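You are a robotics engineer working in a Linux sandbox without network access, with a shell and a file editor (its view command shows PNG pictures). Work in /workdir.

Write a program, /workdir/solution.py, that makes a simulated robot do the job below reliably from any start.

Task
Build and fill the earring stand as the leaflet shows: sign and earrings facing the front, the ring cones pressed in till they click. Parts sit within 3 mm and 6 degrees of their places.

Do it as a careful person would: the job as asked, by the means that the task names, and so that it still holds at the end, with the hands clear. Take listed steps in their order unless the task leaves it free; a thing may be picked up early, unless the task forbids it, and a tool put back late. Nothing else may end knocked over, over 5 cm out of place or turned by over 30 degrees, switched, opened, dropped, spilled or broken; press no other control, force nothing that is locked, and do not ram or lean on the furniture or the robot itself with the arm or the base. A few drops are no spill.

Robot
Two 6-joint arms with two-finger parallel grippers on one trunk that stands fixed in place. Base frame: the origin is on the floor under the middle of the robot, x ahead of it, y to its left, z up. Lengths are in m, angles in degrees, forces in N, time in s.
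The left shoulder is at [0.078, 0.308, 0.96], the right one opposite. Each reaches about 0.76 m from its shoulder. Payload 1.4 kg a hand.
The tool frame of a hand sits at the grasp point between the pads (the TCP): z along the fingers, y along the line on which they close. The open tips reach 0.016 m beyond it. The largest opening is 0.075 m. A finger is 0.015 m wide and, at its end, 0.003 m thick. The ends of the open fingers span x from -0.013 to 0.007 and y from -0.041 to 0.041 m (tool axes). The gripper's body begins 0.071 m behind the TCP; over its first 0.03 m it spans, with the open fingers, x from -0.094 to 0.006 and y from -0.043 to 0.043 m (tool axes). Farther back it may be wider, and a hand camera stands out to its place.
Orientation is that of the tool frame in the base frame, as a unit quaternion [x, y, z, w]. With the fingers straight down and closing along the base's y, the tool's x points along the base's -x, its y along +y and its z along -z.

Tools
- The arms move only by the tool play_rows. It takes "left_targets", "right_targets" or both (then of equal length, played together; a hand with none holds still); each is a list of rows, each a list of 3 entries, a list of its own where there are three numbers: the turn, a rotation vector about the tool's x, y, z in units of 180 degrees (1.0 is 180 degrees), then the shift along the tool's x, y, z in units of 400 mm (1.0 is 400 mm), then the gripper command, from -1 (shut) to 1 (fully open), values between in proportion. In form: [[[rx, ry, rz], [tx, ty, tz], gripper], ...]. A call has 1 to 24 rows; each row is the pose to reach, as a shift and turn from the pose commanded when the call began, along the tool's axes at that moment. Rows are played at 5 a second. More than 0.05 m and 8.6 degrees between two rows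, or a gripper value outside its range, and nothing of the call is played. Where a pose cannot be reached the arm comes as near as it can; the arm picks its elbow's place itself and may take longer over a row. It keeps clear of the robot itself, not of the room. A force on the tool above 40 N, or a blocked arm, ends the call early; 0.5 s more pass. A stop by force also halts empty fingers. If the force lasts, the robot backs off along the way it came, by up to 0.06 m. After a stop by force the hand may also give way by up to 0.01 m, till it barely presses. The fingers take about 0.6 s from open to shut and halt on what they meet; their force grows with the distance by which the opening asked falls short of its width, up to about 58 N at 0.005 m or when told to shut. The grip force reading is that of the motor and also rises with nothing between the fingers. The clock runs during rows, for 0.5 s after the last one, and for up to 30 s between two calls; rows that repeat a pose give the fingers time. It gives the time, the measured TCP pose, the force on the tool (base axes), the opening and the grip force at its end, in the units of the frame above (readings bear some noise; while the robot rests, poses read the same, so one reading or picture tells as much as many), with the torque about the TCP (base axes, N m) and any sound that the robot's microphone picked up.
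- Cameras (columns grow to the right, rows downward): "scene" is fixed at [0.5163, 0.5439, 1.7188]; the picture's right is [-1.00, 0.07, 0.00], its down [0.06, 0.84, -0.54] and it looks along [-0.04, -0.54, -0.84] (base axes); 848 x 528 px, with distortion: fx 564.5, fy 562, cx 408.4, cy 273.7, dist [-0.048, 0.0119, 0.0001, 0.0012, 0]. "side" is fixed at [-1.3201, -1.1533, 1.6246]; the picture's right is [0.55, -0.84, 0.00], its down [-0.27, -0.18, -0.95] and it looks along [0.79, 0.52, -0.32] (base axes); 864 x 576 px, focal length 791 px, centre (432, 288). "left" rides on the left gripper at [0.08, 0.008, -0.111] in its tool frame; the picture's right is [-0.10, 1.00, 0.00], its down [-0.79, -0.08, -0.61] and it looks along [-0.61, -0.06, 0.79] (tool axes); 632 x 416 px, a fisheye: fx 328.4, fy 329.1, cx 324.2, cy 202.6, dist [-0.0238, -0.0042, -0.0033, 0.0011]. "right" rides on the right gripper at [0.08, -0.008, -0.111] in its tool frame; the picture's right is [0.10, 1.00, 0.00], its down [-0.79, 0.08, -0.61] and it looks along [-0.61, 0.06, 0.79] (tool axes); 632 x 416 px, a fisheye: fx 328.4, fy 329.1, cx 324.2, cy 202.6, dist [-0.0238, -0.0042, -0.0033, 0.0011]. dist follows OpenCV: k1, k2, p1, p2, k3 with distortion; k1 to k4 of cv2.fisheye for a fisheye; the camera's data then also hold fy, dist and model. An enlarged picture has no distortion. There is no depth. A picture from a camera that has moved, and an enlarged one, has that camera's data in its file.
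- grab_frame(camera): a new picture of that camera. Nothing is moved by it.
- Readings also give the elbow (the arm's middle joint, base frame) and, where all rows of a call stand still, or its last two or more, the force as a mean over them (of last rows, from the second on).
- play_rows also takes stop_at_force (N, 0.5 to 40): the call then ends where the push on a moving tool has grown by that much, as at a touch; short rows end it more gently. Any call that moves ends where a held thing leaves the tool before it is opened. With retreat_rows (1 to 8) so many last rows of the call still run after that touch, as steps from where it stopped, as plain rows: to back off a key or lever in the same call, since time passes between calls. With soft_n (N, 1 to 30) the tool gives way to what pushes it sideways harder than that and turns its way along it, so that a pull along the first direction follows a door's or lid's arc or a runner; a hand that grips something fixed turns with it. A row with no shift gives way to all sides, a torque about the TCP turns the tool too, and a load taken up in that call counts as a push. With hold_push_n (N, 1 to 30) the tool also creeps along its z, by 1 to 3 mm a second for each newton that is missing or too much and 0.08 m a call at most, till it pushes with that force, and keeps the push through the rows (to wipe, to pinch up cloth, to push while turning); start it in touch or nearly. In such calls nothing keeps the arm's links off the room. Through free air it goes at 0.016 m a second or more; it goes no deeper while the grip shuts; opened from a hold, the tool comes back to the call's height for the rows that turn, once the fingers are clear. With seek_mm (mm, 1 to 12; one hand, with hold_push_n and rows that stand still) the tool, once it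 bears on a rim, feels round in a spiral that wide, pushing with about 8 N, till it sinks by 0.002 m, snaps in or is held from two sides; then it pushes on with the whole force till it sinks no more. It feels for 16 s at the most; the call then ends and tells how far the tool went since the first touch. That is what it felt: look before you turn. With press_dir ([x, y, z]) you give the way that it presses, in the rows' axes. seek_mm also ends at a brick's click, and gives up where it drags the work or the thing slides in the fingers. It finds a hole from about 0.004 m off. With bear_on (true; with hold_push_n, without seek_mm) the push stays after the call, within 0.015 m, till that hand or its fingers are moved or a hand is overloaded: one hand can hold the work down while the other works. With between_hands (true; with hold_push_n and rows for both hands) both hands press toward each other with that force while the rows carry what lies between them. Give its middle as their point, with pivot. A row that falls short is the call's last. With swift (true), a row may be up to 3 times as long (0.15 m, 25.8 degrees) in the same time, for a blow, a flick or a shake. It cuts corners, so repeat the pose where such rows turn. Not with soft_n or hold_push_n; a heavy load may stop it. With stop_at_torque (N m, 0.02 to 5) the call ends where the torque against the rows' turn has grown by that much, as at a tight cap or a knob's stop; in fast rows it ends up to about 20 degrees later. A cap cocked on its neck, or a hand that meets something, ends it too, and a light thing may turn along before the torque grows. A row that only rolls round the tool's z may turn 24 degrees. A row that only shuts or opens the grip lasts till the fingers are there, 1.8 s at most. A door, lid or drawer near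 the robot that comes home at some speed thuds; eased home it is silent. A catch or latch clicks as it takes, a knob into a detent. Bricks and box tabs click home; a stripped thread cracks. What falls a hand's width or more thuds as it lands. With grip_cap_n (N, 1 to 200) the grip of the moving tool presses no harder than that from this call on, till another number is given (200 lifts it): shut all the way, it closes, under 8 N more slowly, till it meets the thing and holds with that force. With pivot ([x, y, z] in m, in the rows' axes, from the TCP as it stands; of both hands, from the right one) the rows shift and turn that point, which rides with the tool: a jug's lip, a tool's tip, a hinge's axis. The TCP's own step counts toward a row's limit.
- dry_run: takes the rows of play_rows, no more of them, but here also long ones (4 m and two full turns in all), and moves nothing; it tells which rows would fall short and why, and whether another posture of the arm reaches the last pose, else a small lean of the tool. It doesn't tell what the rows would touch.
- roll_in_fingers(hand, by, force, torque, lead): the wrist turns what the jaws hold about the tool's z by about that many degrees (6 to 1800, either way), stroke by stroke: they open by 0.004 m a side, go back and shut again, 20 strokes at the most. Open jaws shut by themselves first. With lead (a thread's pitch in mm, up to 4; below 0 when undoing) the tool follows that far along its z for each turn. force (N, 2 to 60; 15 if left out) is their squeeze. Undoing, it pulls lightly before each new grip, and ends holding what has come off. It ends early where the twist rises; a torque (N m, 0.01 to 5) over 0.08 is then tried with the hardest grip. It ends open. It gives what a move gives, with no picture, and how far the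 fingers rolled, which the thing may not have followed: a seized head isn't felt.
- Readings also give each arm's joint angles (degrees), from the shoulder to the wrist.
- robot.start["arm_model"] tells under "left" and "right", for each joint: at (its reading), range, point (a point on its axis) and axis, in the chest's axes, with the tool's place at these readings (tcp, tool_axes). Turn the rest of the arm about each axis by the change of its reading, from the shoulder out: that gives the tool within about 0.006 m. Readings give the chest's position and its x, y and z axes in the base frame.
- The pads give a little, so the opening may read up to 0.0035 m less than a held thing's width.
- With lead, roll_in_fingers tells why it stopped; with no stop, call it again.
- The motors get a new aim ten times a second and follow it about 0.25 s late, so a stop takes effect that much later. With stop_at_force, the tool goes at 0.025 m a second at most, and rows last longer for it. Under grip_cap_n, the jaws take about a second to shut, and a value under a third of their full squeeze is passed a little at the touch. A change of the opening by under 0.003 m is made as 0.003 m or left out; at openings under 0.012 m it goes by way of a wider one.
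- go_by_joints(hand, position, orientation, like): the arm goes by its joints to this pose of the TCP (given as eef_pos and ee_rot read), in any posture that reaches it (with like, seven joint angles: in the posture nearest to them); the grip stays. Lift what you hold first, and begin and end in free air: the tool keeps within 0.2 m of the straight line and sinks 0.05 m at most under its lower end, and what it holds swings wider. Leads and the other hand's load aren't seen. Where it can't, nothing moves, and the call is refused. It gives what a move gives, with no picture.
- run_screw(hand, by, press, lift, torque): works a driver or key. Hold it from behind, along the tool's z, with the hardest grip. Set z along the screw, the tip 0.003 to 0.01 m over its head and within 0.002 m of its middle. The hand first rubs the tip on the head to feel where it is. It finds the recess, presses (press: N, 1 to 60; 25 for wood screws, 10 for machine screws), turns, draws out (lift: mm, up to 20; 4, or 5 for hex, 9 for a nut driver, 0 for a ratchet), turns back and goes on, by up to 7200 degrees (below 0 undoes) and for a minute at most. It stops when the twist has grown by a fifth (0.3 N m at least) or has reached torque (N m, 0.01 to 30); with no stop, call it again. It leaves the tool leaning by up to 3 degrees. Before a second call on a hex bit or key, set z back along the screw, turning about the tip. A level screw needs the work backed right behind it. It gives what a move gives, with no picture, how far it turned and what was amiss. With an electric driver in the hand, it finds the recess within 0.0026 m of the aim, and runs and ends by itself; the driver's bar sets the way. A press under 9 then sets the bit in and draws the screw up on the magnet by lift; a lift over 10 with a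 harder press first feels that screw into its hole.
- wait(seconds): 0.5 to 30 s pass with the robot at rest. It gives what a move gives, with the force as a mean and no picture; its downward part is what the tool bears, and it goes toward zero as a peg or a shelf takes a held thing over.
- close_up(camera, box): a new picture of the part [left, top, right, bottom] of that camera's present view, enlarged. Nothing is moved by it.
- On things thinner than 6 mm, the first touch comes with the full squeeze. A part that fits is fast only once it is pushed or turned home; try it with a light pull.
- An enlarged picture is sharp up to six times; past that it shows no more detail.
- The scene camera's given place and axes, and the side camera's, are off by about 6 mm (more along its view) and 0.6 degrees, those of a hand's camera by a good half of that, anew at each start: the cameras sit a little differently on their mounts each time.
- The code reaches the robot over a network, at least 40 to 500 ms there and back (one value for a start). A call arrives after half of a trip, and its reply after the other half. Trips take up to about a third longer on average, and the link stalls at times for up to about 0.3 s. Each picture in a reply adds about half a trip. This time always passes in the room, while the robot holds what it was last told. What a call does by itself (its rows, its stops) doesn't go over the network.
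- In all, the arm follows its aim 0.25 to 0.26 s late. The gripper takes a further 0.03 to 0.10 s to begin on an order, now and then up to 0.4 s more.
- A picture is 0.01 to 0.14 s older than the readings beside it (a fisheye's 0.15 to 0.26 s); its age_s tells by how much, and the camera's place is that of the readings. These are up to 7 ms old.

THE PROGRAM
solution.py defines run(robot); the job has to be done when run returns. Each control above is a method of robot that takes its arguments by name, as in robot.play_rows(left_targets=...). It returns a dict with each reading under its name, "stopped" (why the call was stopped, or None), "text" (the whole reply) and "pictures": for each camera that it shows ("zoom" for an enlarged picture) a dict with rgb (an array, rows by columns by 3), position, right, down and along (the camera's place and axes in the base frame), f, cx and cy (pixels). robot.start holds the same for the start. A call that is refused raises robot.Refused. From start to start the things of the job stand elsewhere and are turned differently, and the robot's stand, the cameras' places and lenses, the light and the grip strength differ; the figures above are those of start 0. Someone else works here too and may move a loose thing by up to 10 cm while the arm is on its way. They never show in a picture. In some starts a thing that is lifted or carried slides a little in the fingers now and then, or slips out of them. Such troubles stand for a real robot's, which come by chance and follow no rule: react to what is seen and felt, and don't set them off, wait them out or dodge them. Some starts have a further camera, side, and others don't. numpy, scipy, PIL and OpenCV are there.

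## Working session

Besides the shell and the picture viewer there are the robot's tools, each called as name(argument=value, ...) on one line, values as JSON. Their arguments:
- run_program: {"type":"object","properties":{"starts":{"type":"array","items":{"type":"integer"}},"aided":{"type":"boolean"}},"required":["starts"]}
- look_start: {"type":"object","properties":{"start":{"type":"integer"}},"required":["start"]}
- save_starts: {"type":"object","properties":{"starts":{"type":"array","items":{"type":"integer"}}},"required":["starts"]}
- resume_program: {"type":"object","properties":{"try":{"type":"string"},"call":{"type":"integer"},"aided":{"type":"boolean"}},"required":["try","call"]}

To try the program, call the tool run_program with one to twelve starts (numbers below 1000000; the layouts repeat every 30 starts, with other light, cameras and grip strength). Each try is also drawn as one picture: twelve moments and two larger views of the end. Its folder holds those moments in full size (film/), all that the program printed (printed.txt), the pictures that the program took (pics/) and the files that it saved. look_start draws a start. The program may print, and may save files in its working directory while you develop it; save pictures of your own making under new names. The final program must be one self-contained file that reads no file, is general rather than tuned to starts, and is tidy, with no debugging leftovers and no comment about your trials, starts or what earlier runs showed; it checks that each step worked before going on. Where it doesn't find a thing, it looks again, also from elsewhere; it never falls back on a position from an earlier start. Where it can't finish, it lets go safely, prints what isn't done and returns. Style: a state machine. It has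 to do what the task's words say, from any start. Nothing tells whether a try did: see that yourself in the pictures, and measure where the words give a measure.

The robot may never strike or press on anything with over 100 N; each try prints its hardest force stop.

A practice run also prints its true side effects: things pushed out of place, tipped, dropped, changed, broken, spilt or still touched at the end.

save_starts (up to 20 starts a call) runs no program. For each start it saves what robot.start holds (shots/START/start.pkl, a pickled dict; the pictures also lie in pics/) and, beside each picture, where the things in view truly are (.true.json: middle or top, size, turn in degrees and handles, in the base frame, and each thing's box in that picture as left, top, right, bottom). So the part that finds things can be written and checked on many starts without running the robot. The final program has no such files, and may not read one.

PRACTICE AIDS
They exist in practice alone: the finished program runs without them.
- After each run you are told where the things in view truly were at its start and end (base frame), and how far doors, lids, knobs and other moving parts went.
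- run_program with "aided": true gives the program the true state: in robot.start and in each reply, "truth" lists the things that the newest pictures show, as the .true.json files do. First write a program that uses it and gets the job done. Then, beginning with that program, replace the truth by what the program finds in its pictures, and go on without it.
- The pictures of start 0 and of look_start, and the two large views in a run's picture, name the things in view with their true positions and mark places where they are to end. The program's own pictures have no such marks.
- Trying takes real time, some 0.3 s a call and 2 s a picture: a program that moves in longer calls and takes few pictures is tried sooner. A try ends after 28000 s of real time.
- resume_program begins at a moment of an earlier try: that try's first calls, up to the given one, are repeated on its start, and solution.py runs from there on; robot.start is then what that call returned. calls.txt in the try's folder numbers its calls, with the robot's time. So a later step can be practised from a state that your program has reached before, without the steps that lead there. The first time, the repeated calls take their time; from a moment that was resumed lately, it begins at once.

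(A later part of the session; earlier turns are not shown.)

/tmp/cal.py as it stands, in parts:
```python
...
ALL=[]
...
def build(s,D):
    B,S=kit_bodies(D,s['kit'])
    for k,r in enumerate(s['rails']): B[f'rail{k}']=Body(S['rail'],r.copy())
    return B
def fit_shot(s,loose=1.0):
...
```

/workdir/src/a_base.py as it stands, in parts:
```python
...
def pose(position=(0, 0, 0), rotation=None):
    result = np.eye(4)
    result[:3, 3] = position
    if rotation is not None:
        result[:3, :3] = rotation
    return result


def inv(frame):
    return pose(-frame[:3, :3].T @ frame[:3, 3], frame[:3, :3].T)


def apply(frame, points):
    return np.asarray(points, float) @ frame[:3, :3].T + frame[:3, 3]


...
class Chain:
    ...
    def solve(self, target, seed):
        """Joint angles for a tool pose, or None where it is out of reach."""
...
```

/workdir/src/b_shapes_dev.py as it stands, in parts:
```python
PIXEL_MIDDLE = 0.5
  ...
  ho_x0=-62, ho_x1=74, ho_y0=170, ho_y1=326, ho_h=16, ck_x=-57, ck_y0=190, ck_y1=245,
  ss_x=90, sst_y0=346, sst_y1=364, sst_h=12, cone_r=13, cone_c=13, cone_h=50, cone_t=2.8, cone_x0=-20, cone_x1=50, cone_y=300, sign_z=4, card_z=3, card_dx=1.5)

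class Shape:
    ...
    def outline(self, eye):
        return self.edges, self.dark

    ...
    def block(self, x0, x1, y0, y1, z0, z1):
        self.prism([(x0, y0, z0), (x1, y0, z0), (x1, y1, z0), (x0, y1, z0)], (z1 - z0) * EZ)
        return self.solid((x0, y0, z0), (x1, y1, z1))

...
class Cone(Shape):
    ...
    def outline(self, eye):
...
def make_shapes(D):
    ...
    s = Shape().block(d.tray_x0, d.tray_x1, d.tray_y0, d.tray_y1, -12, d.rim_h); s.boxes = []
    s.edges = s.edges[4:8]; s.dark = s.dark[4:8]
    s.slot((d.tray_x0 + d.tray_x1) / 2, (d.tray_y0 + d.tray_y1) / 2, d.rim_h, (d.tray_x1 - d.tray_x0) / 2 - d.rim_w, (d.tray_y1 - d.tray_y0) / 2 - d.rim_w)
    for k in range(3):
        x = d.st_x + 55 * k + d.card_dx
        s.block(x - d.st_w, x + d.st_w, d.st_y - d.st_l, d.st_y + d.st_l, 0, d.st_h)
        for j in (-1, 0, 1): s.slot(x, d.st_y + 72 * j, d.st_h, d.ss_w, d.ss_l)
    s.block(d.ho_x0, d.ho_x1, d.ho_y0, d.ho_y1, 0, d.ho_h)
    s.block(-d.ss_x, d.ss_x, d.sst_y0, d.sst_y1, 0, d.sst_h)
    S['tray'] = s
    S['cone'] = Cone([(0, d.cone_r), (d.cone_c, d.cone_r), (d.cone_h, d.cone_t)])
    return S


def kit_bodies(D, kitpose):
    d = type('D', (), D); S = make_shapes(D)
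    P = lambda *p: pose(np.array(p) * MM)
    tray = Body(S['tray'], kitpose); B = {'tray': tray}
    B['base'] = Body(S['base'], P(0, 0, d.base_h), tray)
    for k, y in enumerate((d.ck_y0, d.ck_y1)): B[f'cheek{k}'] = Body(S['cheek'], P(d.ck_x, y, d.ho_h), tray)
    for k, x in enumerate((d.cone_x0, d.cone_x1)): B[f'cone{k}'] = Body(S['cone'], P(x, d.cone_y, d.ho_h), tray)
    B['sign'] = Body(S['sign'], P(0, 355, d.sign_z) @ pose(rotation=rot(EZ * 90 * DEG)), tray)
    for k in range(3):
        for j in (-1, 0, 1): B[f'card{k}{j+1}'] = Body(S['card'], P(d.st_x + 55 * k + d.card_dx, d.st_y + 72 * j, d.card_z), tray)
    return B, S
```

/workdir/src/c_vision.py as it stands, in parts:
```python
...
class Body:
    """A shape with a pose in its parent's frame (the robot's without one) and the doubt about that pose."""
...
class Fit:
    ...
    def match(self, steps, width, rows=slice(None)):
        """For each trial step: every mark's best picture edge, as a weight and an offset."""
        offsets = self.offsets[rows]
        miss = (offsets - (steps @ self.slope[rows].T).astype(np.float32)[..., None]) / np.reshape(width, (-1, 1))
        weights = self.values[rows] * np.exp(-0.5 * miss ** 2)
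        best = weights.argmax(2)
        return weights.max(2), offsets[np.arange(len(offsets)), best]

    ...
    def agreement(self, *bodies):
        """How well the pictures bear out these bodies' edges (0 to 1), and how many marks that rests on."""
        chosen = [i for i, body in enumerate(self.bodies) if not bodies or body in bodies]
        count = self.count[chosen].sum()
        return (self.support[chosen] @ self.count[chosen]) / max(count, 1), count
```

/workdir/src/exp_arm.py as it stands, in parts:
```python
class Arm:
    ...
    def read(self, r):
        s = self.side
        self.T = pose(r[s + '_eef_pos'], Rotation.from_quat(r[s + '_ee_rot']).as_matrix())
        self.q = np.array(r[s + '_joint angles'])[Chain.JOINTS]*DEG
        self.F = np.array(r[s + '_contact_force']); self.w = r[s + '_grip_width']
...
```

```bash
cd /workdir; cat src/c_vision.py src/d_screen.py src/dev.py src/exp_arm.py src/devview.py; cat /tmp/cal.py
```

```text
# ---------------------------------------------------------------- vision


class View:
    """One picture with its lens."""

    def __init__(self, picture):
        axes = np.array([picture["right"], picture["down"], picture["along"]]).T
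        self.frame = pose(picture["position"], Rotation.from_matrix(axes).as_matrix())
        self.focal = np.array([picture["f"], picture.get("fy", picture["f"])])
        self.centre = np.array([picture["cx"], picture["cy"]]) - PIXEL_MIDDLE
        self.model = picture.get("model")
        self.dist = picture.get("dist")
        self.rgb = np.asarray(picture["rgb"], np.float32)
        self.size = np.array(self.rgb.shape[1::-1])
        self.tone = np.log(cv2.GaussianBlur(self.rgb, (0, 0), 0.7) + 20)

    def project(self, points):
        """Pixels of points given in the camera's frame."""
        flat = points[..., :2] / np.maximum(points[..., 2:], 1e-3)
        r2 = (flat ** 2).sum(-1, keepdims=True)
        if self.model == "fisheye":
            r = np.sqrt(r2) + 1e-9
            angle = np.arctan(r)
            flat = flat * angle * np.polyval(np.r_[self.dist[::-1], 1], angle ** 2) / r
        elif self.model == "radial":
            k1, k2, p1, p2, k3 = self.dist
            r2 = np.minimum(r2, 1.5)
            x, y = flat[..., :1], flat[..., 1:]
            skew = np.concatenate([2 * p1 * x * y + p2 * (r2 + 2 * x * x), p1 * (r2 + 2 * y * y) + 2 * p2 * x * y], -1)
            flat = flat * (1 + r2 * (k1 + r2 * (k2 + r2 * k3))) + skew
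        return flat * self.focal + self.centre

    def shows(self, points, border=3):
        pixels = self.project(points)
        inside = ((pixels > border) & (pixels < self.size - 1 - border)).all(-1)
        return inside & (points[..., 2] > 0.5 * np.linalg.norm(points, axis=-1))

    def sample(self, image, pixels):
        flat = pixels.reshape(len(pixels), -1, 2).astype(np.float32)
        values = cv2.remap(image, flat, None, cv2.INTER_LINEAR, borderMode=cv2.BORDER_REPLICATE)
        return values.reshape(pixels.shape[:-1] + image.shape[2:])


def spread(shift=(0, 0, 0), turn=(0, 0, 0), about=(0, 0, 0)):
    """How far a pose may be off, in mm and degrees: one column for each free motion."""
    matrix = np.diag(np.r_[np.array(shift) * MM, np.array(turn) * DEG])
    matrix[:3, 3:] = np.cross(about, matrix[3:, 3:].T).T
    return matrix[:, np.abs(matrix).sum(0) > 0]


class Body:
    """A shape with a pose in its parent's frame (the robot's without one) and the doubt about that pose."""

    def __init__(self, shape, local, parent=None, doubt=None):
        self.shape, self.local, self.parent = shape, local, parent
        self.doubt = spread() if doubt is None else doubt

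    @property
    def frame(self):
        return self.local if self.parent is None else self.parent.frame @ self.local

    def lineage(self):
        return [self] + ([] if self.parent is None else self.parent.lineage())


def nudged(frame, motion):
    return frame @ pose(motion[:3], rot(motion[3:]))


def hidden(points, eye, body):
    """Which points the body hides from the eye."""
    to_body = inv(body.frame)
    starts = apply(to_body, points)
    rays = apply(to_body, eye) - starts
    scale = 1 / np.where(np.abs(rays) < 1e-9, 1e-9, rays)
    result = np.zeros(len(points), bool)
    for low, high in body.shape.boxes:
        a, b = (low - starts) * scale, (high - starts) * scale
        result |= np.maximum(np.minimum(a, b).max(1), 0) < np.minimum(np.maximum(a, b).min(1), 1)
    return result


class Marks:
    """Points on the model edges that a view shows, each with the picture's edges found beside it."""

    CANDIDATES = 5

    def __init__(self, view, camera, bodies, screen, pitch):
        self.view, self.camera = view, camera
        eye, to_camera = camera.frame[:3, 3], inv(camera.frame)
        ends, owners, dark = [], [], []
        for index, body in enumerate(bodies):
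            edges, sides = body.shape.outline(apply(inv(body.frame), eye))
            ends.append(apply(body.frame, edges))
            dark.append(sides @ body.frame[:3, :3].T)
            owners.append(np.full(len(edges), index))
        ends, owners, dark = np.concatenate(ends), np.concatenate(owners), np.concatenate(dark)
        rays = ends - eye
        rays /= np.linalg.norm(rays, axis=2, keepdims=True)
        lengths = np.linalg.norm(rays[:, 0] - rays[:, 1], axis=1) * view.focal[0]
        counts = np.where(lengths > 4, np.maximum(1, lengths // pitch), 0).astype(int)
        edge = np.repeat(np.arange(len(ends)), counts)
        share = (np.arange(len(edge)) - np.repeat(np.cumsum(counts) - counts, counts) + 0.5) / counts[edge]
        points = ends[edge, 0] + share[:, None] * (ends[edge, 1] - ends[edge, 0])
        seen = apply(to_camera, points)
        keep = view.shows(seen) & ~screen(seen)
        edge, share, points = edge[keep], share[keep], points[keep]
        keep = np.ones(len(edge), bool)
        for index, body in enumerate(bodies):
            tested = keep & ((owners[edge] != index) | body.shape.hides_itself)
            keep[tested] = ~hidden(points[tested], eye, body)
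        self.edge, self.share, self.points = edge[keep], share[keep], points[keep]
        self.owner = owners[self.edge]
        along = (ends[self.edge, 1] - ends[self.edge, 0]) @ to_camera[:3, :3].T
        seen = apply(to_camera, self.points)
        self.pixels = view.project(seen)
        slope = np.stack([view.project(seen + 1e-5 * axis) - self.pixels for axis in np.eye(3)], -1) / 1e-5
        self.tangent = np.einsum("nij,nj->ni", slope, along)
        self.tangent /= np.linalg.norm(self.tangent, axis=1, keepdims=True) + 1e-12
        self.normal = self.tangent[:, ::-1] * [1, -1]
        self.gain = np.einsum("ni,nij->nj", self.normal, slope) @ to_camera[:3, :3]
        self.polarity = np.sign(np.einsum("ni,ni->n", self.gain, dark[self.edge]))
        crowd = np.bincount(self.edge, minlength=1)[self.edge]
        self.noise = np.sqrt(0.5 ** 2 + crowd * (0.12 ** 2 + (0.06 * MM) ** 2 * (self.gain ** 2).sum(1)))

    def slopes(self, node, bodies):
        """How the marks move across their edges with each free motion of one node."""
        moved = np.array([node in body.lineage() for body in bodies], float) - (node in self.camera.lineage())
        frame = node.frame
        gain = self.gain @ frame[:3, :3]
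        arms = apply(inv(frame), self.points)
        return moved[self.owner, None] * (np.hstack([gain, np.cross(arms, gain)]) @ node.doubt)

    def search(self, reach):
        """Offsets and strengths of the sharpest colour steps within reach of each mark."""
        radius = int(reach.max()) + 4
        steps = np.arange(-radius, radius + 1)
        grid = (self.pixels[:, None, None] + steps[None, :, None, None] * self.normal[:, None, None]
                + np.linspace(-2.4, 2.4, 5)[None, None, :, None] * self.tangent[:, None, None])
        profile = self.view.sample(self.view.tone, grid).mean(2)
        change = np.gradient(profile, axis=1)
        light = change.mean(2)
        strength = np.sqrt(light ** 2 + 1.5 * ((change - light[..., None]) ** 2).mean(2))
        strength *= np.where(light * self.polarity[:, None] > 0, 0.15, 1.0)
        left, middle, right = strength[:, 2:-4], strength[:, 3:-3], strength[:, 4:-2]
        sharp = middle - 0.8 * np.minimum(strength[:, :-6], strength[:, 6:]) - 0.003
        offsets = steps[3:-3] + 0.5 * (left - right) / np.minimum(left - 2 * middle + right, -1e-9)
        peak = (middle > left) & (middle >= right) & (sharp > 0) & (np.abs(steps[3:-3]) <= reach[:, None])
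        value = np.where(peak, sharp / (np.abs(sharp) + 0.02), 0)
        best = np.argsort(-value * np.exp(-0.5 * (steps[3:-3] / reach[:, None]) ** 2), axis=1)[:, :self.CANDIDATES]
        return np.take_along_axis(np.where(peak, offsets, 0), best, 1), np.take_along_axis(value, best, 1)


class Fit:
    """Moves the camera and the bodies, within the doubt about each, till the model edges lie on the pictures'."""

    def __init__(self, views, camera, bodies, screen=None, rounds=3, starts=1500):
        self.views, self.camera, self.bodies = views, camera, bodies
        self.screen = screen or (lambda points: np.zeros(len(points), bool))
        nodes = camera.lineage() + [node for body in bodies for node in body.lineage()]
        self.nodes = [node for node in dict.fromkeys(nodes) if node.doubt.shape[1]]
        self.columns = np.cumsum([0] + [node.doubt.shape[1] for node in self.nodes])
        self.before = [node.local for node in self.nodes]
        self.state = np.zeros(self.columns[-1])
        self.covariance = np.eye(len(self.state))
        self.random = np.random.default_rng(0)
        self.support = np.zeros(len(bodies))
        self.count = np.zeros(len(bodies), int)
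        for index in range(rounds):
            if not self.improve(0.3 ** index, starts if index == 0 else starts // 8, index == rounds - 1):
                break

    def improve(self, share, starts, last):
        self.marks = [Marks(view, self.camera, self.bodies, self.screen, 8 if last else 14) for view in self.views]
        self.marks = [marks for marks in self.marks if len(marks.edge)]
        if not self.marks:
            return False
        slopes = [np.hstack([marks.slopes(node, self.bodies) for node in self.nodes]) for marks in self.marks]
        reach = [np.clip(3 * share * np.linalg.norm(slope, axis=1), 5, 90) for slope in slopes]
        found = [marks.search(limit) for marks, limit in zip(self.marks, reach)]
        self.offsets, self.values = (np.concatenate(part).astype(np.float32) for part in zip(*found))
        self.slope, reach = np.concatenate(slopes), np.concatenate(reach)
        self.noise = np.concatenate([marks.noise for marks in self.marks])
        step = self.best_step(share, starts, reach)
        self.place(self.state + step)
        owner = np.concatenate([marks.owner for marks in self.marks])
        self.weight, self.target = self.match(step[None], 1.2)
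        self.miss = self.target[0] - self.slope @ step
        self.count = np.bincount(owner, minlength=len(self.bodies))
        self.support = np.bincount(owner, self.weight[0], len(self.bodies)) / np.maximum(self.count, 1)
        weighted = self.slope * (self.weight[0] / self.noise ** 2)[:, None]
        self.covariance = np.linalg.inv(self.slope.T @ weighted + np.eye(len(step)))
        return True

    def match(self, steps, width, rows=slice(None)):
        """For each trial step: every mark's best picture edge, as a weight and an offset."""
        offsets = self.offsets[rows]
        miss = (offsets - (steps @ self.slope[rows].T).astype(np.float32)[..., None]) / np.reshape(width, (-1, 1))
        weights = self.values[rows] * np.exp(-0.5 * miss ** 2)
        best = weights.argmax(2)
        return weights.max(2), offsets[np.arange(len(offsets)), best]

    def merit(self, steps, width, rows=slice(None)):
        worth = self.noise[rows] ** -0.5
        agreement = self.match(steps, width, rows)[0] @ worth * (self.noise ** -0.5).sum() / worth.sum()
        return agreement - 0.5 * ((self.state + steps) ** 2).sum(1)

    def best_step(self, share, starts, reach):
        """Tries many poses, lets the most promising ones settle on the edges, and keeps the best."""
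        rows = self.random.permutation(len(reach))[:350]
        steps = share * self.random.standard_normal((starts, len(self.state)))
        steps[0] = 0
        ranks = np.argsort(-self.merit(steps, np.maximum(reach[rows] / 12, 1.5), rows))
        steps = steps[np.r_[0, ranks[:max(4, starts // 60)]]]
        for scale in (8, 8, 12, 12, 18, 25, 35, 50, 100, 100):
            steps = self.settle(steps, np.maximum(reach / scale, 1.3))
        steps = steps[[self.merit(steps, 1.3).argmax()]]
        for _ in range(4):
            steps = self.settle(steps, 1.0)
        return steps[0]

    def settle(self, steps, width):
        weights, targets = self.match(steps, width)
        weights = weights / (self.noise ** 2 + (np.asarray(width) - 1.0) ** 2)
        weighted = weights[:, None, :] * self.slope.T
        matrices = weighted @ self.slope + np.eye(len(self.state))
        return np.linalg.solve(matrices, weighted @ targets[..., None] - self.state[:, None])[..., 0]

    def place(self, state):
        self.state = state
        for node, before, first in zip(self.nodes, self.before, self.columns):
            node.local = nudged(before, node.doubt @ state[first:first + node.doubt.shape[1]])

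    def undo(self):
        self.place(np.zeros_like(self.state))

    def doubt_about(self, node):
        """The covariance that is left about a node's pose."""
        first = self.columns[self.nodes.index(node)]
        block = slice(first, first + node.doubt.shape[1])
        return node.doubt @ self.covariance[block, block] @ node.doubt.T

    def agreement(self, *bodies):
        """How well the pictures bear out these bodies' edges (0 to 1), and how many marks that rests on."""
        chosen = [i for i, body in enumerate(self.bodies) if not bodies or body in bodies]
        count = self.count[chosen].sum()
        return (self.support[chosen] @ self.count[chosen]) / max(count, 1), count


FINGER = np.array([(7, 0, 16.5), (-5, 0, 16.5), (7, 2.5, 16.5), (-5, 2.5, 16.5), (7, 6, -11), (-35, 0, -17), (-35, 5, -17),
                   (7, 25, -50), (7, 26, -71), (7, 0, -71), (-96, 0, -46), (-96, 24, -46), (-96, 0, -71)]) * MM
PALM = np.array([(x, y, z) for x in (8, -98) for y in (-50, 50) for z in (-58, -88)]) * MM


def hand_screen(tool_in_camera, opening, margin):
    """A test for points (in the camera's frame) that lie behind the camera's own gripper."""
    outlines = []
    for corners in ((FINGER + EY * opening / 2) * [1, side, 1] for side in (1, -1)), (PALM,):
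        for points in corners:
            seen = apply(tool_in_camera, points)
            outlines.append(ConvexHull(seen[:, :2] / np.maximum(seen[:, 2:], 0.01)).equations)

    def screen(points):
        flat = points[:, :2] / np.maximum(points[:, 2:], 1e-3)
        return np.any([(flat @ sides[:, :2].T + sides[:, 2]).max(1) < margin for sides in outlines], 0)

    return screen
import pickle, time
class Rec:
    """Development wrapper: logs every call and reply."""
    def __init__(self, robot):
        self._r = robot; self.start = robot.start; self.Refused = robot.Refused
        self.log = [('start', {}, self._slim(robot.start))]
    def _slim(self, r):
        d = {k: v for k, v in r.items() if k != 'pictures'}
        d['pictures'] = {c: {k: v for k, v in p.items() if k != 'rgb'} for c, p in r.get('pictures', {}).items()}
        return d
    def __getattr__(self, name):
        f = getattr(self._r, name)
        def g(**kw):
            r = f(**kw)
            self.log.append((name, kw, self._slim(r)))
            return r
        return g
    def save(self):
        pickle.dump(self.log, open('log.pkl', 'wb'))
class Arm:
    def __init__(self, robot, side):
        self.robot, self.side = robot, side
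        self.read(robot.start)
        self.cmd = self.T.copy()
        self.grip = 1.0
        self.chain=Chain(robot.start['arm_model'][side],pose(robot.start['chest position']))
    def read(self, r):
        s = self.side
        self.T = pose(r[s + '_eef_pos'], Rotation.from_quat(r[s + '_ee_rot']).as_matrix())
        self.q = np.array(r[s + '_joint angles'])[Chain.JOINTS]*DEG
        self.F = np.array(r[s + '_contact_force']); self.w = r[s + '_grip_width']
    def rows(self, poses, grip=None, **kw):
        if grip is not None: self.grip = grip
        rows = []
        for P in poses:
            D = inv(self.cmd) @ P
            rows.append([(rotvec(D) / math.pi).tolist(), (D[:3, 3] / 0.4).tolist(), self.grip])
        r = self.robot.play_rows(**{self.side + '_targets': rows}, **kw)
        self.read(r); self.cmd = poses[-1].copy()
        if r['stopped'] or 'out of reach' in r['text']:
            print('STOP', r['stopped'], [l for l in r['text'].split('\n') if 'reach' in l]); self.cmd = self.T.copy()
        return r
    def go(self, P, step=0.04, **kw):
        d, a = gap(self.cmd, P)
        n = max(1, int(math.ceil(max(d / step, a / (8 * DEG)))))
        A = self.cmd.copy()
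        ps = [blend(A, P, (i + 1) / n) for i in range(n)]
        for k in range(0, n, 24): r = self.rows(ps[k:k + 24], **kw)
        return r
import json, glob, os
from PIL import Image
def load_pic(f):
    c = json.load(open(f.replace('.png', '.json'))); c = {k: (np.array(v) if isinstance(v, list) else v) for k, v in c.items()}
    c['rgb'] = np.array(Image.open(f).convert('RGB')); return c
def draw_fit(fit, scale=1.5):
    out = []; k = 0
    for m in fit.marks:
        im = cv2.resize(np.clip(255 * (m.view.rgb / 255) ** 0.7, 0, 255).astype(np.uint8), None, fx=scale, fy=scale, interpolation=cv2.INTER_CUBIC)
        n = len(m.edge); w = fit.weight[0][k:k + n]; p = m.pixels + m.normal * (fit.target[0] - fit.miss)[k:k + n, None]; k += n
        for q, ww in zip(p, w):
            cv2.circle(im, tuple(((q + .5) * scale * 16 - 8).astype(int).tolist()), 20, (0, 255, 0) if ww > 0.25 else (255, 0, 255), -1, cv2.LINE_AA, 4)
        out.append(im)
    return out
def save_row(ims, f='/tmp/a.png', cols=None):
    cols = cols or len(ims); h = max(i.shape[0] for i in ims); w = max(i.shape[1] for i in ims)
    M = np.zeros((h * ((len(ims) + cols - 1) // cols), w * cols, 3), np.uint8)
    for k, i in enumerate(ims): M[h * (k // cols):h * (k // cols) + i.shape[0], w * (k % cols):w * (k % cols) + i.shape[1]] = i
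    Image.fromarray(M).save(f)
for f in ('a_base','b_shapes_dev','c_vision','d_screen','devview'): exec(open(f'/workdir/src/{f}.py').read())
import pickle,sys
np.set_printoptions(precision=2,suppress=True,linewidth=220)
D.update(tray_x0=-205,tray_x1=127,tray_y0=-400+0,tray_y1=400)
if os.path.exists('/tmp/D.json'): D.update(json.load(open('/tmp/D.json')))
def shots(run):
    log=pickle.load(open(f'/workdir/runs/{run}/log.pkl','rb'))
    files=[f for f in sorted(glob.glob(f'/workdir/runs/{run}/pics/*.png')) if not os.path.basename(f).startswith('000')]
    out=[];k=0;last=log[0][2]
    for n,kw,r in log[1:]:
        if 'left_eef_pos' in r: last=r
        if n=='grab_frame': out.append(dict(side=kw['camera'],files=[files[k]],r=last,run=run)); k+=1
        elif n=='close_up': out[-1]['files'].append(files[k]); k+=1
    return out,log[0][2]
def reading(r,s): return pose(r[s+'_eef_pos'],Rotation.from_quat(r[s+'_ee_rot']).as_matrix())
ALL=[]
for run in ('010_start4','010_start24','010_start0'):
    sh,st=shots(run)
    sg=[t for t in st['truth'] if t['name']=='earring sign'][0]['centre']
    for s in sh:
        s['kit']=pose((sg[0],sg[1]-0.355,0.752)); s['st']=st
        s['rails']=[pose(np.array(t['centre'])-[0,0,.011],rot(EZ*(t['yaw']+90)*DEG)) for t in st['truth'] if 'rail' in t['name']]
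    ALL+=sh
def build(s,D):
    B,S=kit_bodies(D,s['kit'])
    for k,r in enumerate(s['rails']): B[f'rail{k}']=Body(S['rail'],r.copy())
    return B
def fit_shot(s,loose=1.0):
    B=build(s,D); vs=[View(load_pic(f)) for f in s['files']]
    for k,b in B.items():
        if 'rail' in k: b.doubt=spread((.6,.6,0),(0,0,.4))
        if 'card' in k: b.doubt=spread((.5,.1,0),(0,1.5,0))
    if s['side']=='scene': cam=Body(None,vs[0].frame,None,spread((6,6,8),(.6,.6,.6))); scr=None
    else:
        tool=inv(vs[0].frame)@reading(s['r'],s['side'])
        cam=Body(None,vs[0].frame,None,spread((6,6,6),(3,3,3),about=tool[:3,3]*0.5)); scr=hand_screen(tool,s['r'][s['side']+'_grip_width'],0.035)
    if 'cam' in s: cam.local=s['cam']; cam.doubt=cam.doubt*0.1
    else:
        for b in B.values(): b.keep=b.doubt; b.doubt=spread()
        Fit(vs[:1],cam,list(B.values()),scr,starts=4000); cam.doubt=cam.doubt*0.15
        for b in B.values(): b.doubt=b.keep
    F=Fit(vs,cam,list(B.values()),scr); s['cam']=cam.local; s['nominal']=vs[0].frame; s['F']=F; s['B']=B
    return F
if __name__=='__main__':
    for i,s in enumerate(ALL):
        F=fit_shot(s); E=inv(s['nominal'])@s['cam']
        if i<36: print(i,s['side'],'%.2f %d'%F.agreement(),E[:3,3]/MM,rotvec(E)/DEG)
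    save_row(sum([draw_fit(ALL[i]['F'],1) for i in (2,8,20,25)],[]),cols=4)
```

```bash
cd /workdir; cat solution.py | tail -60; ls /tmp/*.py /tmp/*.json; ls runs/010_start4 runs/010_start4/pics | head -30; cat mont.py
```

```text
        pickle.dump(self.log, open('log.pkl', 'wb'))
class Arm:
    def __init__(self, robot, side):
        self.robot, self.side = robot, side
        self.read(robot.start)
        self.cmd = self.T.copy()
        self.grip = 1.0
        self.chain=Chain(robot.start['arm_model'][side],pose(robot.start['chest position']))
    def read(self, r):
        s = self.side
        self.T = pose(r[s + '_eef_pos'], Rotation.from_quat(r[s + '_ee_rot']).as_matrix())
        self.q = np.array(r[s + '_joint angles'])[Chain.JOINTS]*DEG
        self.F = np.array(r[s + '_contact_force']); self.w = r[s + '_grip_width']
    def rows(self, poses, grip=None, **kw):
        if grip is not None: self.grip = grip
        rows = []
        for P in poses:
            D = inv(self.cmd) @ P
            rows.append([(rotvec(D) / math.pi).tolist(), (D[:3, 3] / 0.4).tolist(), self.grip])
        r = self.robot.play_rows(**{self.side + '_targets': rows}, **kw)
        self.read(r); self.cmd = poses[-1].copy()
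        if r['stopped'] or 'out of reach' in r['text']:
            print('STOP', r['stopped'], [l for l in r['text'].split('\n') if 'reach' in l]); self.cmd = self.T.copy()
        return r
    def go(self, P, step=0.04, **kw):
        d, a = gap(self.cmd, P)
        n = max(1, int(math.ceil(max(d / step, a / (8 * DEG)))))
        A = self.cmd.copy()
        ps = [blend(A, P, (i + 1) / n) for i in range(n)]
        for k in range(0, n, 24): r = self.rows(ps[k:k + 24], **kw)
        return r
def run(robot):
    robot=Rec(robot)
    L,R=Arm(robot,'left'),Arm(robot,'right')
    sg=[t for t in robot.start['truth'] if t['name']=='earring sign'][0]['centre']
    K=np.array([sg[0],sg[1]-0.355,0])
    rng=np.random.default_rng(1)
    def snap(a,p,yaw,lean,box=None,tip=0):
        P=pose(K+p,hand_turn(yaw,lean,tip))
        q=a.chain.solve(P,a.q)
        if q is None or a.chain.margin(q)<2*DEG: print('skip',a.side,p); return
        a.go(P); 
        robot.grab_frame(camera=a.side)
        robot.close_up(camera=a.side,box=box or [200,20,440,260])
    L.go(pose((0.25,0.35,0.99),hand_turn(0,10)))
    for p,y,l in [((-.12,-.27,.9),0,0),((-.06,-.27,.86),0,20),((-.03,-.21,.86),20,40),((-.05,-.3,.85),-25,45),((-.02,-.2,.87),70,20),((-.14,-.27,.82),0,0),((-.14,-.24,.81),0,30),((-.12,-.22,.82),80,25),
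        ((-.13,-.1,.83),80,10),((-.14,-.03,.82),0,0),((-.14,0,.81),30,30),((-.05,-.09,.82),0,15),((0.03,-.09,.82),10,35),((0.0,-.05,.83),70,30),((-.05,0.03,.84),40,35),((-.05,0.06,.82),40,45),((-.02,0.11,.85),60,45),((-.07,-.1,.9),30,10)]:
        snap(R,np.array(p),y,l)
    R.go(pose((0.25,-0.35,0.97),hand_turn(0,10)))
    for p,y,l in [((-.12,.25,.97),0,0),((-.1,.22,.88),0,15),((-.12,.24,.83),0,35),((-.12,.30,.86),-30,30),((-.13,.31,.85),10,20),((-.1,.33,.97),-40,10),((0,.33,.97),-80,20),((-0.01,.34,.86),-90,35),((-0.03,.37,.84),-90,45),((-0.06,.33,.98),-60,15),((-.12,.2,.98),-20,15),((-.12,.1,.84),-10,15),((-.03,.09,.82),0,25),((-.06,0,.83),-40,30),((-.13,0,.82),-70,20),((-.05,-.05,.86),-45,40)]:
        snap(L,np.array(p),y,l)
    L.go(pose((0.25,0.3,0.99),hand_turn(0,10)))
    L.go(pose((0.15,0.5,0.99),hand_turn(0,10)))
    R.go(pose((0.15,-0.5,0.99),hand_turn(0,10)))
    robot.grab_frame(camera='scene')
    c=robot.start['pictures']['scene']
    for p in ((-.05,-.3,.76),(-.05,0,.76),(0,.27,.8)):
        d=K+p-c['position']; z=d@c['along']; u=c['cx']+c['f']*(d@c['right'])/z; v=c['cy']+c['f']*(d@c['down'])/z; h=c['f']*.16/z
        robot.close_up(camera='scene',box=[max(0,int(u-h*1.5)),max(0,int(v-h)),min(847,int(u+h*1.5)),min(527,int(v+h))])
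    robot.save()
/tmp/cal.py
/tmp/e1.py
/tmp/e2.py
/tmp/e3.py
/tmp/e4.py
/tmp/e5.py
/tmp/t.py
runs/010_start4:
calls.txt
film
film.png
log.pkl
pics
printed.txt
solution.py

runs/010_start4/pics:
000_left.json
000_left.png
000_right.json
000_right.png
000_scene.json
000_scene.png
000_side.json
000_side.png
003_right.json
003_right.png
005_zoom.json
005_zoom.png
007_right.json
007_right.png
008_zoom.json
008_zoom.png
011_right.json
011_right.png
012_zoom.json
012_zoom.png
import sys,glob
from PIL import Image,ImageDraw
def mont(files,cols,out='/tmp/a.png',scale=1.0):
    ims=[Image.open(f).convert('RGB') for f in files]
    ims=[i.resize((int(i.width*scale),int(i.height*scale)),Image.LANCZOS) for i in ims]
    w=max(i.width for i in ims);h=max(i.height for i in ims)
    M=Image.new('RGB',(w*cols,h*((len(ims)+cols-1)//cols)))
    for k,i in enumerate(ims):
        ImageDraw.Draw(i).text((3,3),files[k].split('/')[-1],fill=(255,255,0)); M.paste(i,(w*(k%cols),h*(k//cols)))
    M.save(out)
if __name__=='__main__':
    d=sys.argv[1]; cols=int(sys.argv[2]); sc=float(sys.argv[3])
    fs=[]
    for a in sys.argv[4:]: fs+=sorted(glob.glob(f'{d}/pics/{int(a):03d}_*.png')) if a.isdigit() else sorted(glob.glob(f'{d}/{a}'))
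    mont(fs,cols,scale=sc)ls: cannot access '/tmp/*.json': No such file or directory
```

View /workdir/start0/pics/000_scene.png

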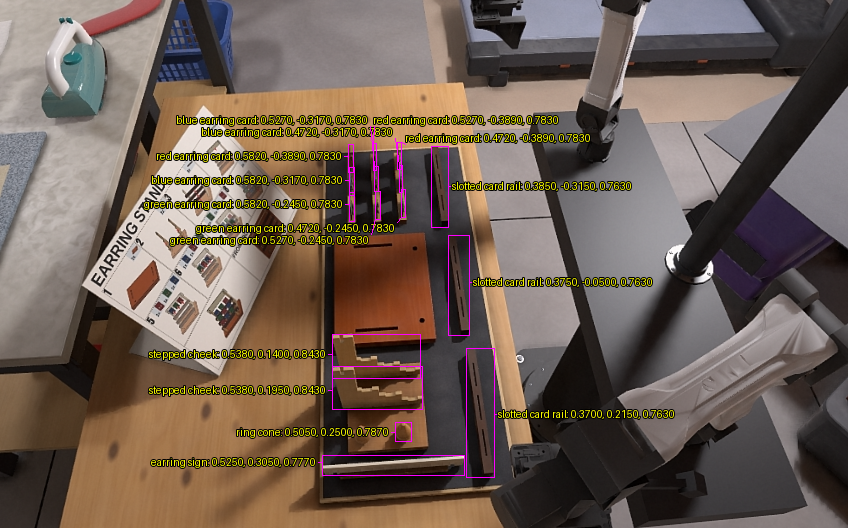

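```bash
mkdir -p /workdir/dev; cp /tmp/cal.py /tmp/e?.py /workdir/dev/; cd /workdir; cat > dev/ba.py <<'EOF'
exec(open('/workdir/dev/cal.py').read().split("if __name__")[0])
import time
FIX=['rail_h_']
keys=[k for k in D]
def ends_of(B,eye):
    return np.concatenate([apply(b.frame,b.shape.outline(apply(inv(b.frame),eye))[0]) for b in B.values()])
if os.path.exists('/tmp/cams.pkl'):
    for s,c in zip(ALL,pickle.load(open('/tmp/cams.pkl','rb'))): s['cam']=c
for it in range(int(sys.argv[1])):
    t=time.time()
    H=np.zeros((len(keys)+2,)*2); g=np.zeros(len(keys)+2); ag=[]
    cache={}
    for s in ALL:
        F=fit_shot(s); ag.append(F.agreement()[0])
        if ag[-1]<0.3: continue
        eye=s['cam'][:3,3]
        if s['run'] not in cache: cache[s['run']]=(build(s,D),[build(s,{**D,k:D[k]+0.01}) for k in keys])
        B0,Bk=cache[s['run']]
        e0=ends_of(B0,eye); J=[]
        des=[]
        for b in Bk:
            e=ends_of(b,eye); des.append((e-e0)/0.01 if e.shape==e0.shape else 0*e0)
        des=np.array(des)
        for m in F.marks:
            if m.edge.max()>=len(e0): J.append(np.zeros((len(m.edge),len(keys)+2))); continue
            dp=des[:,m.edge,0]*(1-m.share[:,None])+des[:,m.edge,1]*m.share[:,None]
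            J.append(np.column_stack([np.einsum('kni,ni->nk',dp,m.gain),-m.normal]))
        J=np.concatenate(J)
        w=F.values.max(1)*0; 
        step=np.linalg.lstsq(F.slope,F.target[0]-F.miss,rcond=None)[0]
        wt,tg=F.match(step[None],float(sys.argv[2])); w=wt[0]/F.noise**2; r=tg[0]-F.slope@step
        A=F.slope; Haa=A.T@(A*w[:,None])+np.eye(A.shape[1]); Hab=A.T@(J*w[:,None])
        H+=J.T@(J*w[:,None])-Hab.T@np.linalg.solve(Haa,Hab); g+=J.T@(w*r)-Hab.T@np.linalg.solve(Haa,A.T@(w*r))
    H+=np.eye(len(H))*4
    for k in ('base_h',): pass
    d=np.linalg.solve(H,g); sd=np.sqrt(np.diag(np.linalg.inv(H)))
    for k,x in zip(keys,d): D[k]=float(D[k]+x*1.3)
    print(it,'agree %.3f'%np.mean(ag),'bad',[i for i,a in enumerate(ag) if a<0.3],'pix',d[-2:],'%.0fs'%(time.time()-t),flush=True)
print(' '.join('%s=%.2f(%.2f)'%(k,D[k],e) for k,e in zip(keys,sd)))
json.dump(D,open('/tmp/D.json','w')); pickle.dump([s['cam'] for s in ALL],open('/tmp/cams.pkl','wb'))
EOF
export OMP_NUM_THREADS=1; timeout 560 python3 dev/ba.py 4 3.0
```

```text
0 agree 0.548 bad [] pix [0.3  0.19] 53s
1 agree 0.626 bad [] pix [0.32 0.22] 27s
2 agree 0.648 bad [] pix [0.3  0.24] 26s
3 agree 0.658 bad [] pix [0.28 0.2 ] 26s
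base_x=94.71(0.01) base_y=124.95(0.01) base_h=18.81(0.01) slot_x0=-25.15(0.03) slot_x1=55.09(0.04) slot_y=97.99(0.01) slot_w=3.09(0.01) hole_x=-71.86(0.02) hole_y=84.95(0.02) hole_r=5.25(0.01) ck_t=2.96(0.00) ck_len=139.70(0.03) ck_h=164.72(0.04) step_h=22.02(0.02) step_dh=27.95(0.01) notch_d=5.87(0.01) notch_s=16.85(0.02) pitch=38.02(0.01) notch_w=8.46(0.01) riser=36.01(0.02) post=108.01(0.02) fork_s=125.96(0.04) fork_w=2.92(0.04) fork_d=17.19(0.09) tab0=25.00(0.50) tab1=105.00(0.50) tab_d=14.00(0.50) rail_l=112.66(0.02) rail_w=8.04(0.01) rail_h=21.02(0.02) rn_y=97.66(0.03) rn_w=3.73(0.03) rn_d=4.64(0.05) rs_p=61.95(0.02) rs_l=22.49(0.01) rs_w=1.18(0.01) sg_l=116.82(0.03) sg_t=2.49(0.01) sg_h=41.83(0.05) sn_y=99.82(0.04) sn_w=3.47(0.03) sn_d=11.87(0.08) cd_w=22.22(0.01) cd_h=55.92(0.35) cd_t=0.21(0.01) cd_c=2.16(0.49) tray_x0=-206.70(0.02) tray_x1=127.48(0.03) tray_y0=-400.45(0.04) tray_y1=399.86(0.02) rim_w=5.90(0.02) rim_h=-2.40(0.02) st_x=-53.33(0.35) st_y=-266.98(0.02) st_l=102.08(0.02) st_w=8.24(0.01) st_h=14.98(0.01) ss_l=23.08(0.02) ss_w=1.32(0.01) ho_x0=-62.13(0.02) ho_x1=73.04(0.03) ho_y0=169.70(0.02) ho_y1=325.07(0.02) ho_h=14.89(0.02) ck_x=-58.73(0.02) ck_y0=189.98(0.01) ck_y1=245.00(0.01) ss_x=91.82(0.03) sst_y0=344.70(0.02) sst_y1=365.25(0.02) sst_h=12.84(0.03) cone_r=12.99(0.01) cone_c=14.41(0.09) cone_h=50.09(0.48) cone_t=3.13(0.13) cone_x0=-21.86(0.02) cone_x1=48.08(0.03) cone_y=300.01(0.02) sign_z=3.27(0.05) card_z=2.58(0.35) card_dx=1.17(0.35)
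```

```bash
cd /workdir; python3 - <<'EOF'
import re,json
s=open('src/c_vision.py').read()
s=s.replace('''        self.tone = np.log(cv2.GaussianBlur(self.rgb, (0, 0), 0.7) + 20)''','''        self.tone = cv2.GaussianBlur(self.rgb, (0, 0), 0.7) + 20''')
s=s.replace('''        change = np.gradient(profile, axis=1)
        light = change.mean(2)
        strength = np.sqrt(light ** 2 + 1.5 * ((change - light[..., None]) ** 2).mean(2))
        strength *= np.where(light * self.polarity[:, None] > 0, 0.15, 1.0)
        left, middle, right = strength[:, 2:-4], strength[:, 3:-3], strength[:, 4:-2]
        sharp = middle - 0.8 * np.minimum(strength[:, :-6], strength[:, 6:]) - 0.003
''','''        change = np.gradient(profile, axis=1)
        light = change.mean(2)
        strength = np.sqrt(light ** 2 + 1.5 * ((change - light[..., None]) ** 2).mean(2))
        strength *= np.where(light * self.polarity[:, None] > 0, 0.15, 1.0)
        left, middle, right = strength[:, 2:-4], strength[:, 3:-3], strength[:, 4:-2]
        sharp = (middle - 0.8 * np.minimum(strength[:, :-6], strength[:, 6:])) / profile[:, 3:-3].mean(2) - 0.003
''')
s=s.replace('''        self.centre = np.array([picture["cx"], picture["cy"]]) - PIXEL_MIDDLE
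        self.model = picture.get("model")
''','''        self.centre = np.array([picture["cx"], picture["cy"]]) - PIXEL_MIDDLE
        self.model = picture.get("model")
''')
open('src/c_vision.py','w').write(s)
s=open('src/b_shapes_dev.py').read()
s=s.replace("B['sign'] = Body(S['sign'], P(0, 355, d.sign_z)","B['sign'] = Body(S['sign'], P(d.sign_x, d.sign_y, d.sign_z)").replace("card_dx=1.5)","card_dx=1.5, sign_x=-2, sign_y=355, ss_x0=-92)").replace("s.block(-d.ss_x, d.ss_x,","s.block(d.ss_x0, d.ss_x,")
open('src/b_shapes_dev.py','w').write(s)
D=json.load(open('/tmp/D.json'))
D.update(base_h=20,rail_h=22,ho_h=16,st_h=16,sst_h=14,rim_h=-1.4,sg_l=115,sn_y=98,sign_z=4.2,card_z=3.5,cd_t=1.0,ss_x=88)
json.dump(D,open('/tmp/D.json','w'))
s=open('dev/cal.py').read().replace("pose((sg[0],sg[1]-0.355,0.752))","pose((sg[0]+0.002,sg[1]-0.355,0.752))")
open('dev/cal.py','w').write(s)
s=open('dev/ba.py').read().replace("keys=[k for k in D]","keys=[k for k in D if k not in ('rail_h','card_dx','tab0','tab1','tab_d')]").replace("-m.normal]))","-m.normal*(m.view.model=='fisheye')]))")
open('dev/ba.py','w').write(s)
EOF
rm /tmp/cams.pkl; export OMP_NUM_THREADS=1; timeout 560 python3 dev/ba.py 5 2.5
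```

```text
0 agree 0.644 bad [] pix [0.2  0.06] 54s
1 agree 0.673 bad [] pix [0.21 0.09] 27s
2 agree 0.681 bad [] pix [0.21 0.12] 28s
3 agree 0.686 bad [] pix [0.2  0.13] 29s
4 agree 0.691 bad [] pix [0.2  0.12] 28s
base_x=94.91(0.01) base_y=125.06(0.02) base_h=18.88(0.01) slot_x0=-25.37(0.03) slot_x1=55.32(0.04) slot_y=98.20(0.02) slot_w=3.31(0.01) hole_x=-72.05(0.02) hole_y=85.09(0.02) hole_r=5.38(0.01) ck_t=2.88(0.00) ck_len=140.15(0.03) ck_h=165.35(0.04) step_h=22.17(0.02) step_dh=28.04(0.01) notch_d=5.90(0.01) notch_s=16.89(0.02) pitch=38.13(0.01) notch_w=8.52(0.01) riser=36.11(0.02) post=108.30(0.03) fork_s=126.27(0.05) fork_w=2.98(0.04) fork_d=17.59(0.09) rail_l=112.67(0.02) rail_w=7.93(0.01) rn_y=97.83(0.03) rn_w=3.82(0.03) rn_d=5.38(0.05) rs_p=61.94(0.02) rs_l=22.61(0.01) rs_w=1.30(0.01) sg_l=115.24(0.04) sg_t=2.39(0.01) sg_h=41.70(0.05) sn_y=98.15(0.04) sn_w=3.50(0.03) sn_d=11.89(0.08) cd_w=22.27(0.01) cd_h=56.76(0.35) cd_t=0.01(0.01) cd_c=-0.15(0.49) tray_x0=-206.95(0.03) tray_x1=122.34(0.03) tray_y0=-400.38(0.05) tray_y1=400.48(0.05) rim_w=5.23(0.01) rim_h=-1.70(0.02) st_x=-53.45(0.02) st_y=-267.49(0.03) st_l=102.11(0.02) st_w=8.13(0.01) st_h=15.04(0.01) ss_l=23.16(0.02) ss_w=1.40(0.01) ho_x0=-62.36(0.02) ho_x1=73.06(0.03) ho_y0=170.27(0.02) ho_y1=325.83(0.04) ho_h=14.89(0.02) ck_x=-59.04(0.02) ck_y0=190.45(0.02) ck_y1=245.62(0.03) ss_x=87.95(0.09) sst_y0=345.76(0.04) sst_y1=366.13(0.04) sst_h=13.10(0.03) cone_r=13.02(0.01) cone_c=14.44(0.09) cone_h=50.09(0.48) cone_t=3.17(0.13) cone_x0=-22.12(0.02) cone_x1=48.04(0.03) cone_y=300.83(0.03) sign_z=3.56(0.05) card_z=2.03(0.35) sign_x=-2.16(0.04) sign_y=355.94(0.04) ss_x0=-92.31(0.03)
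```

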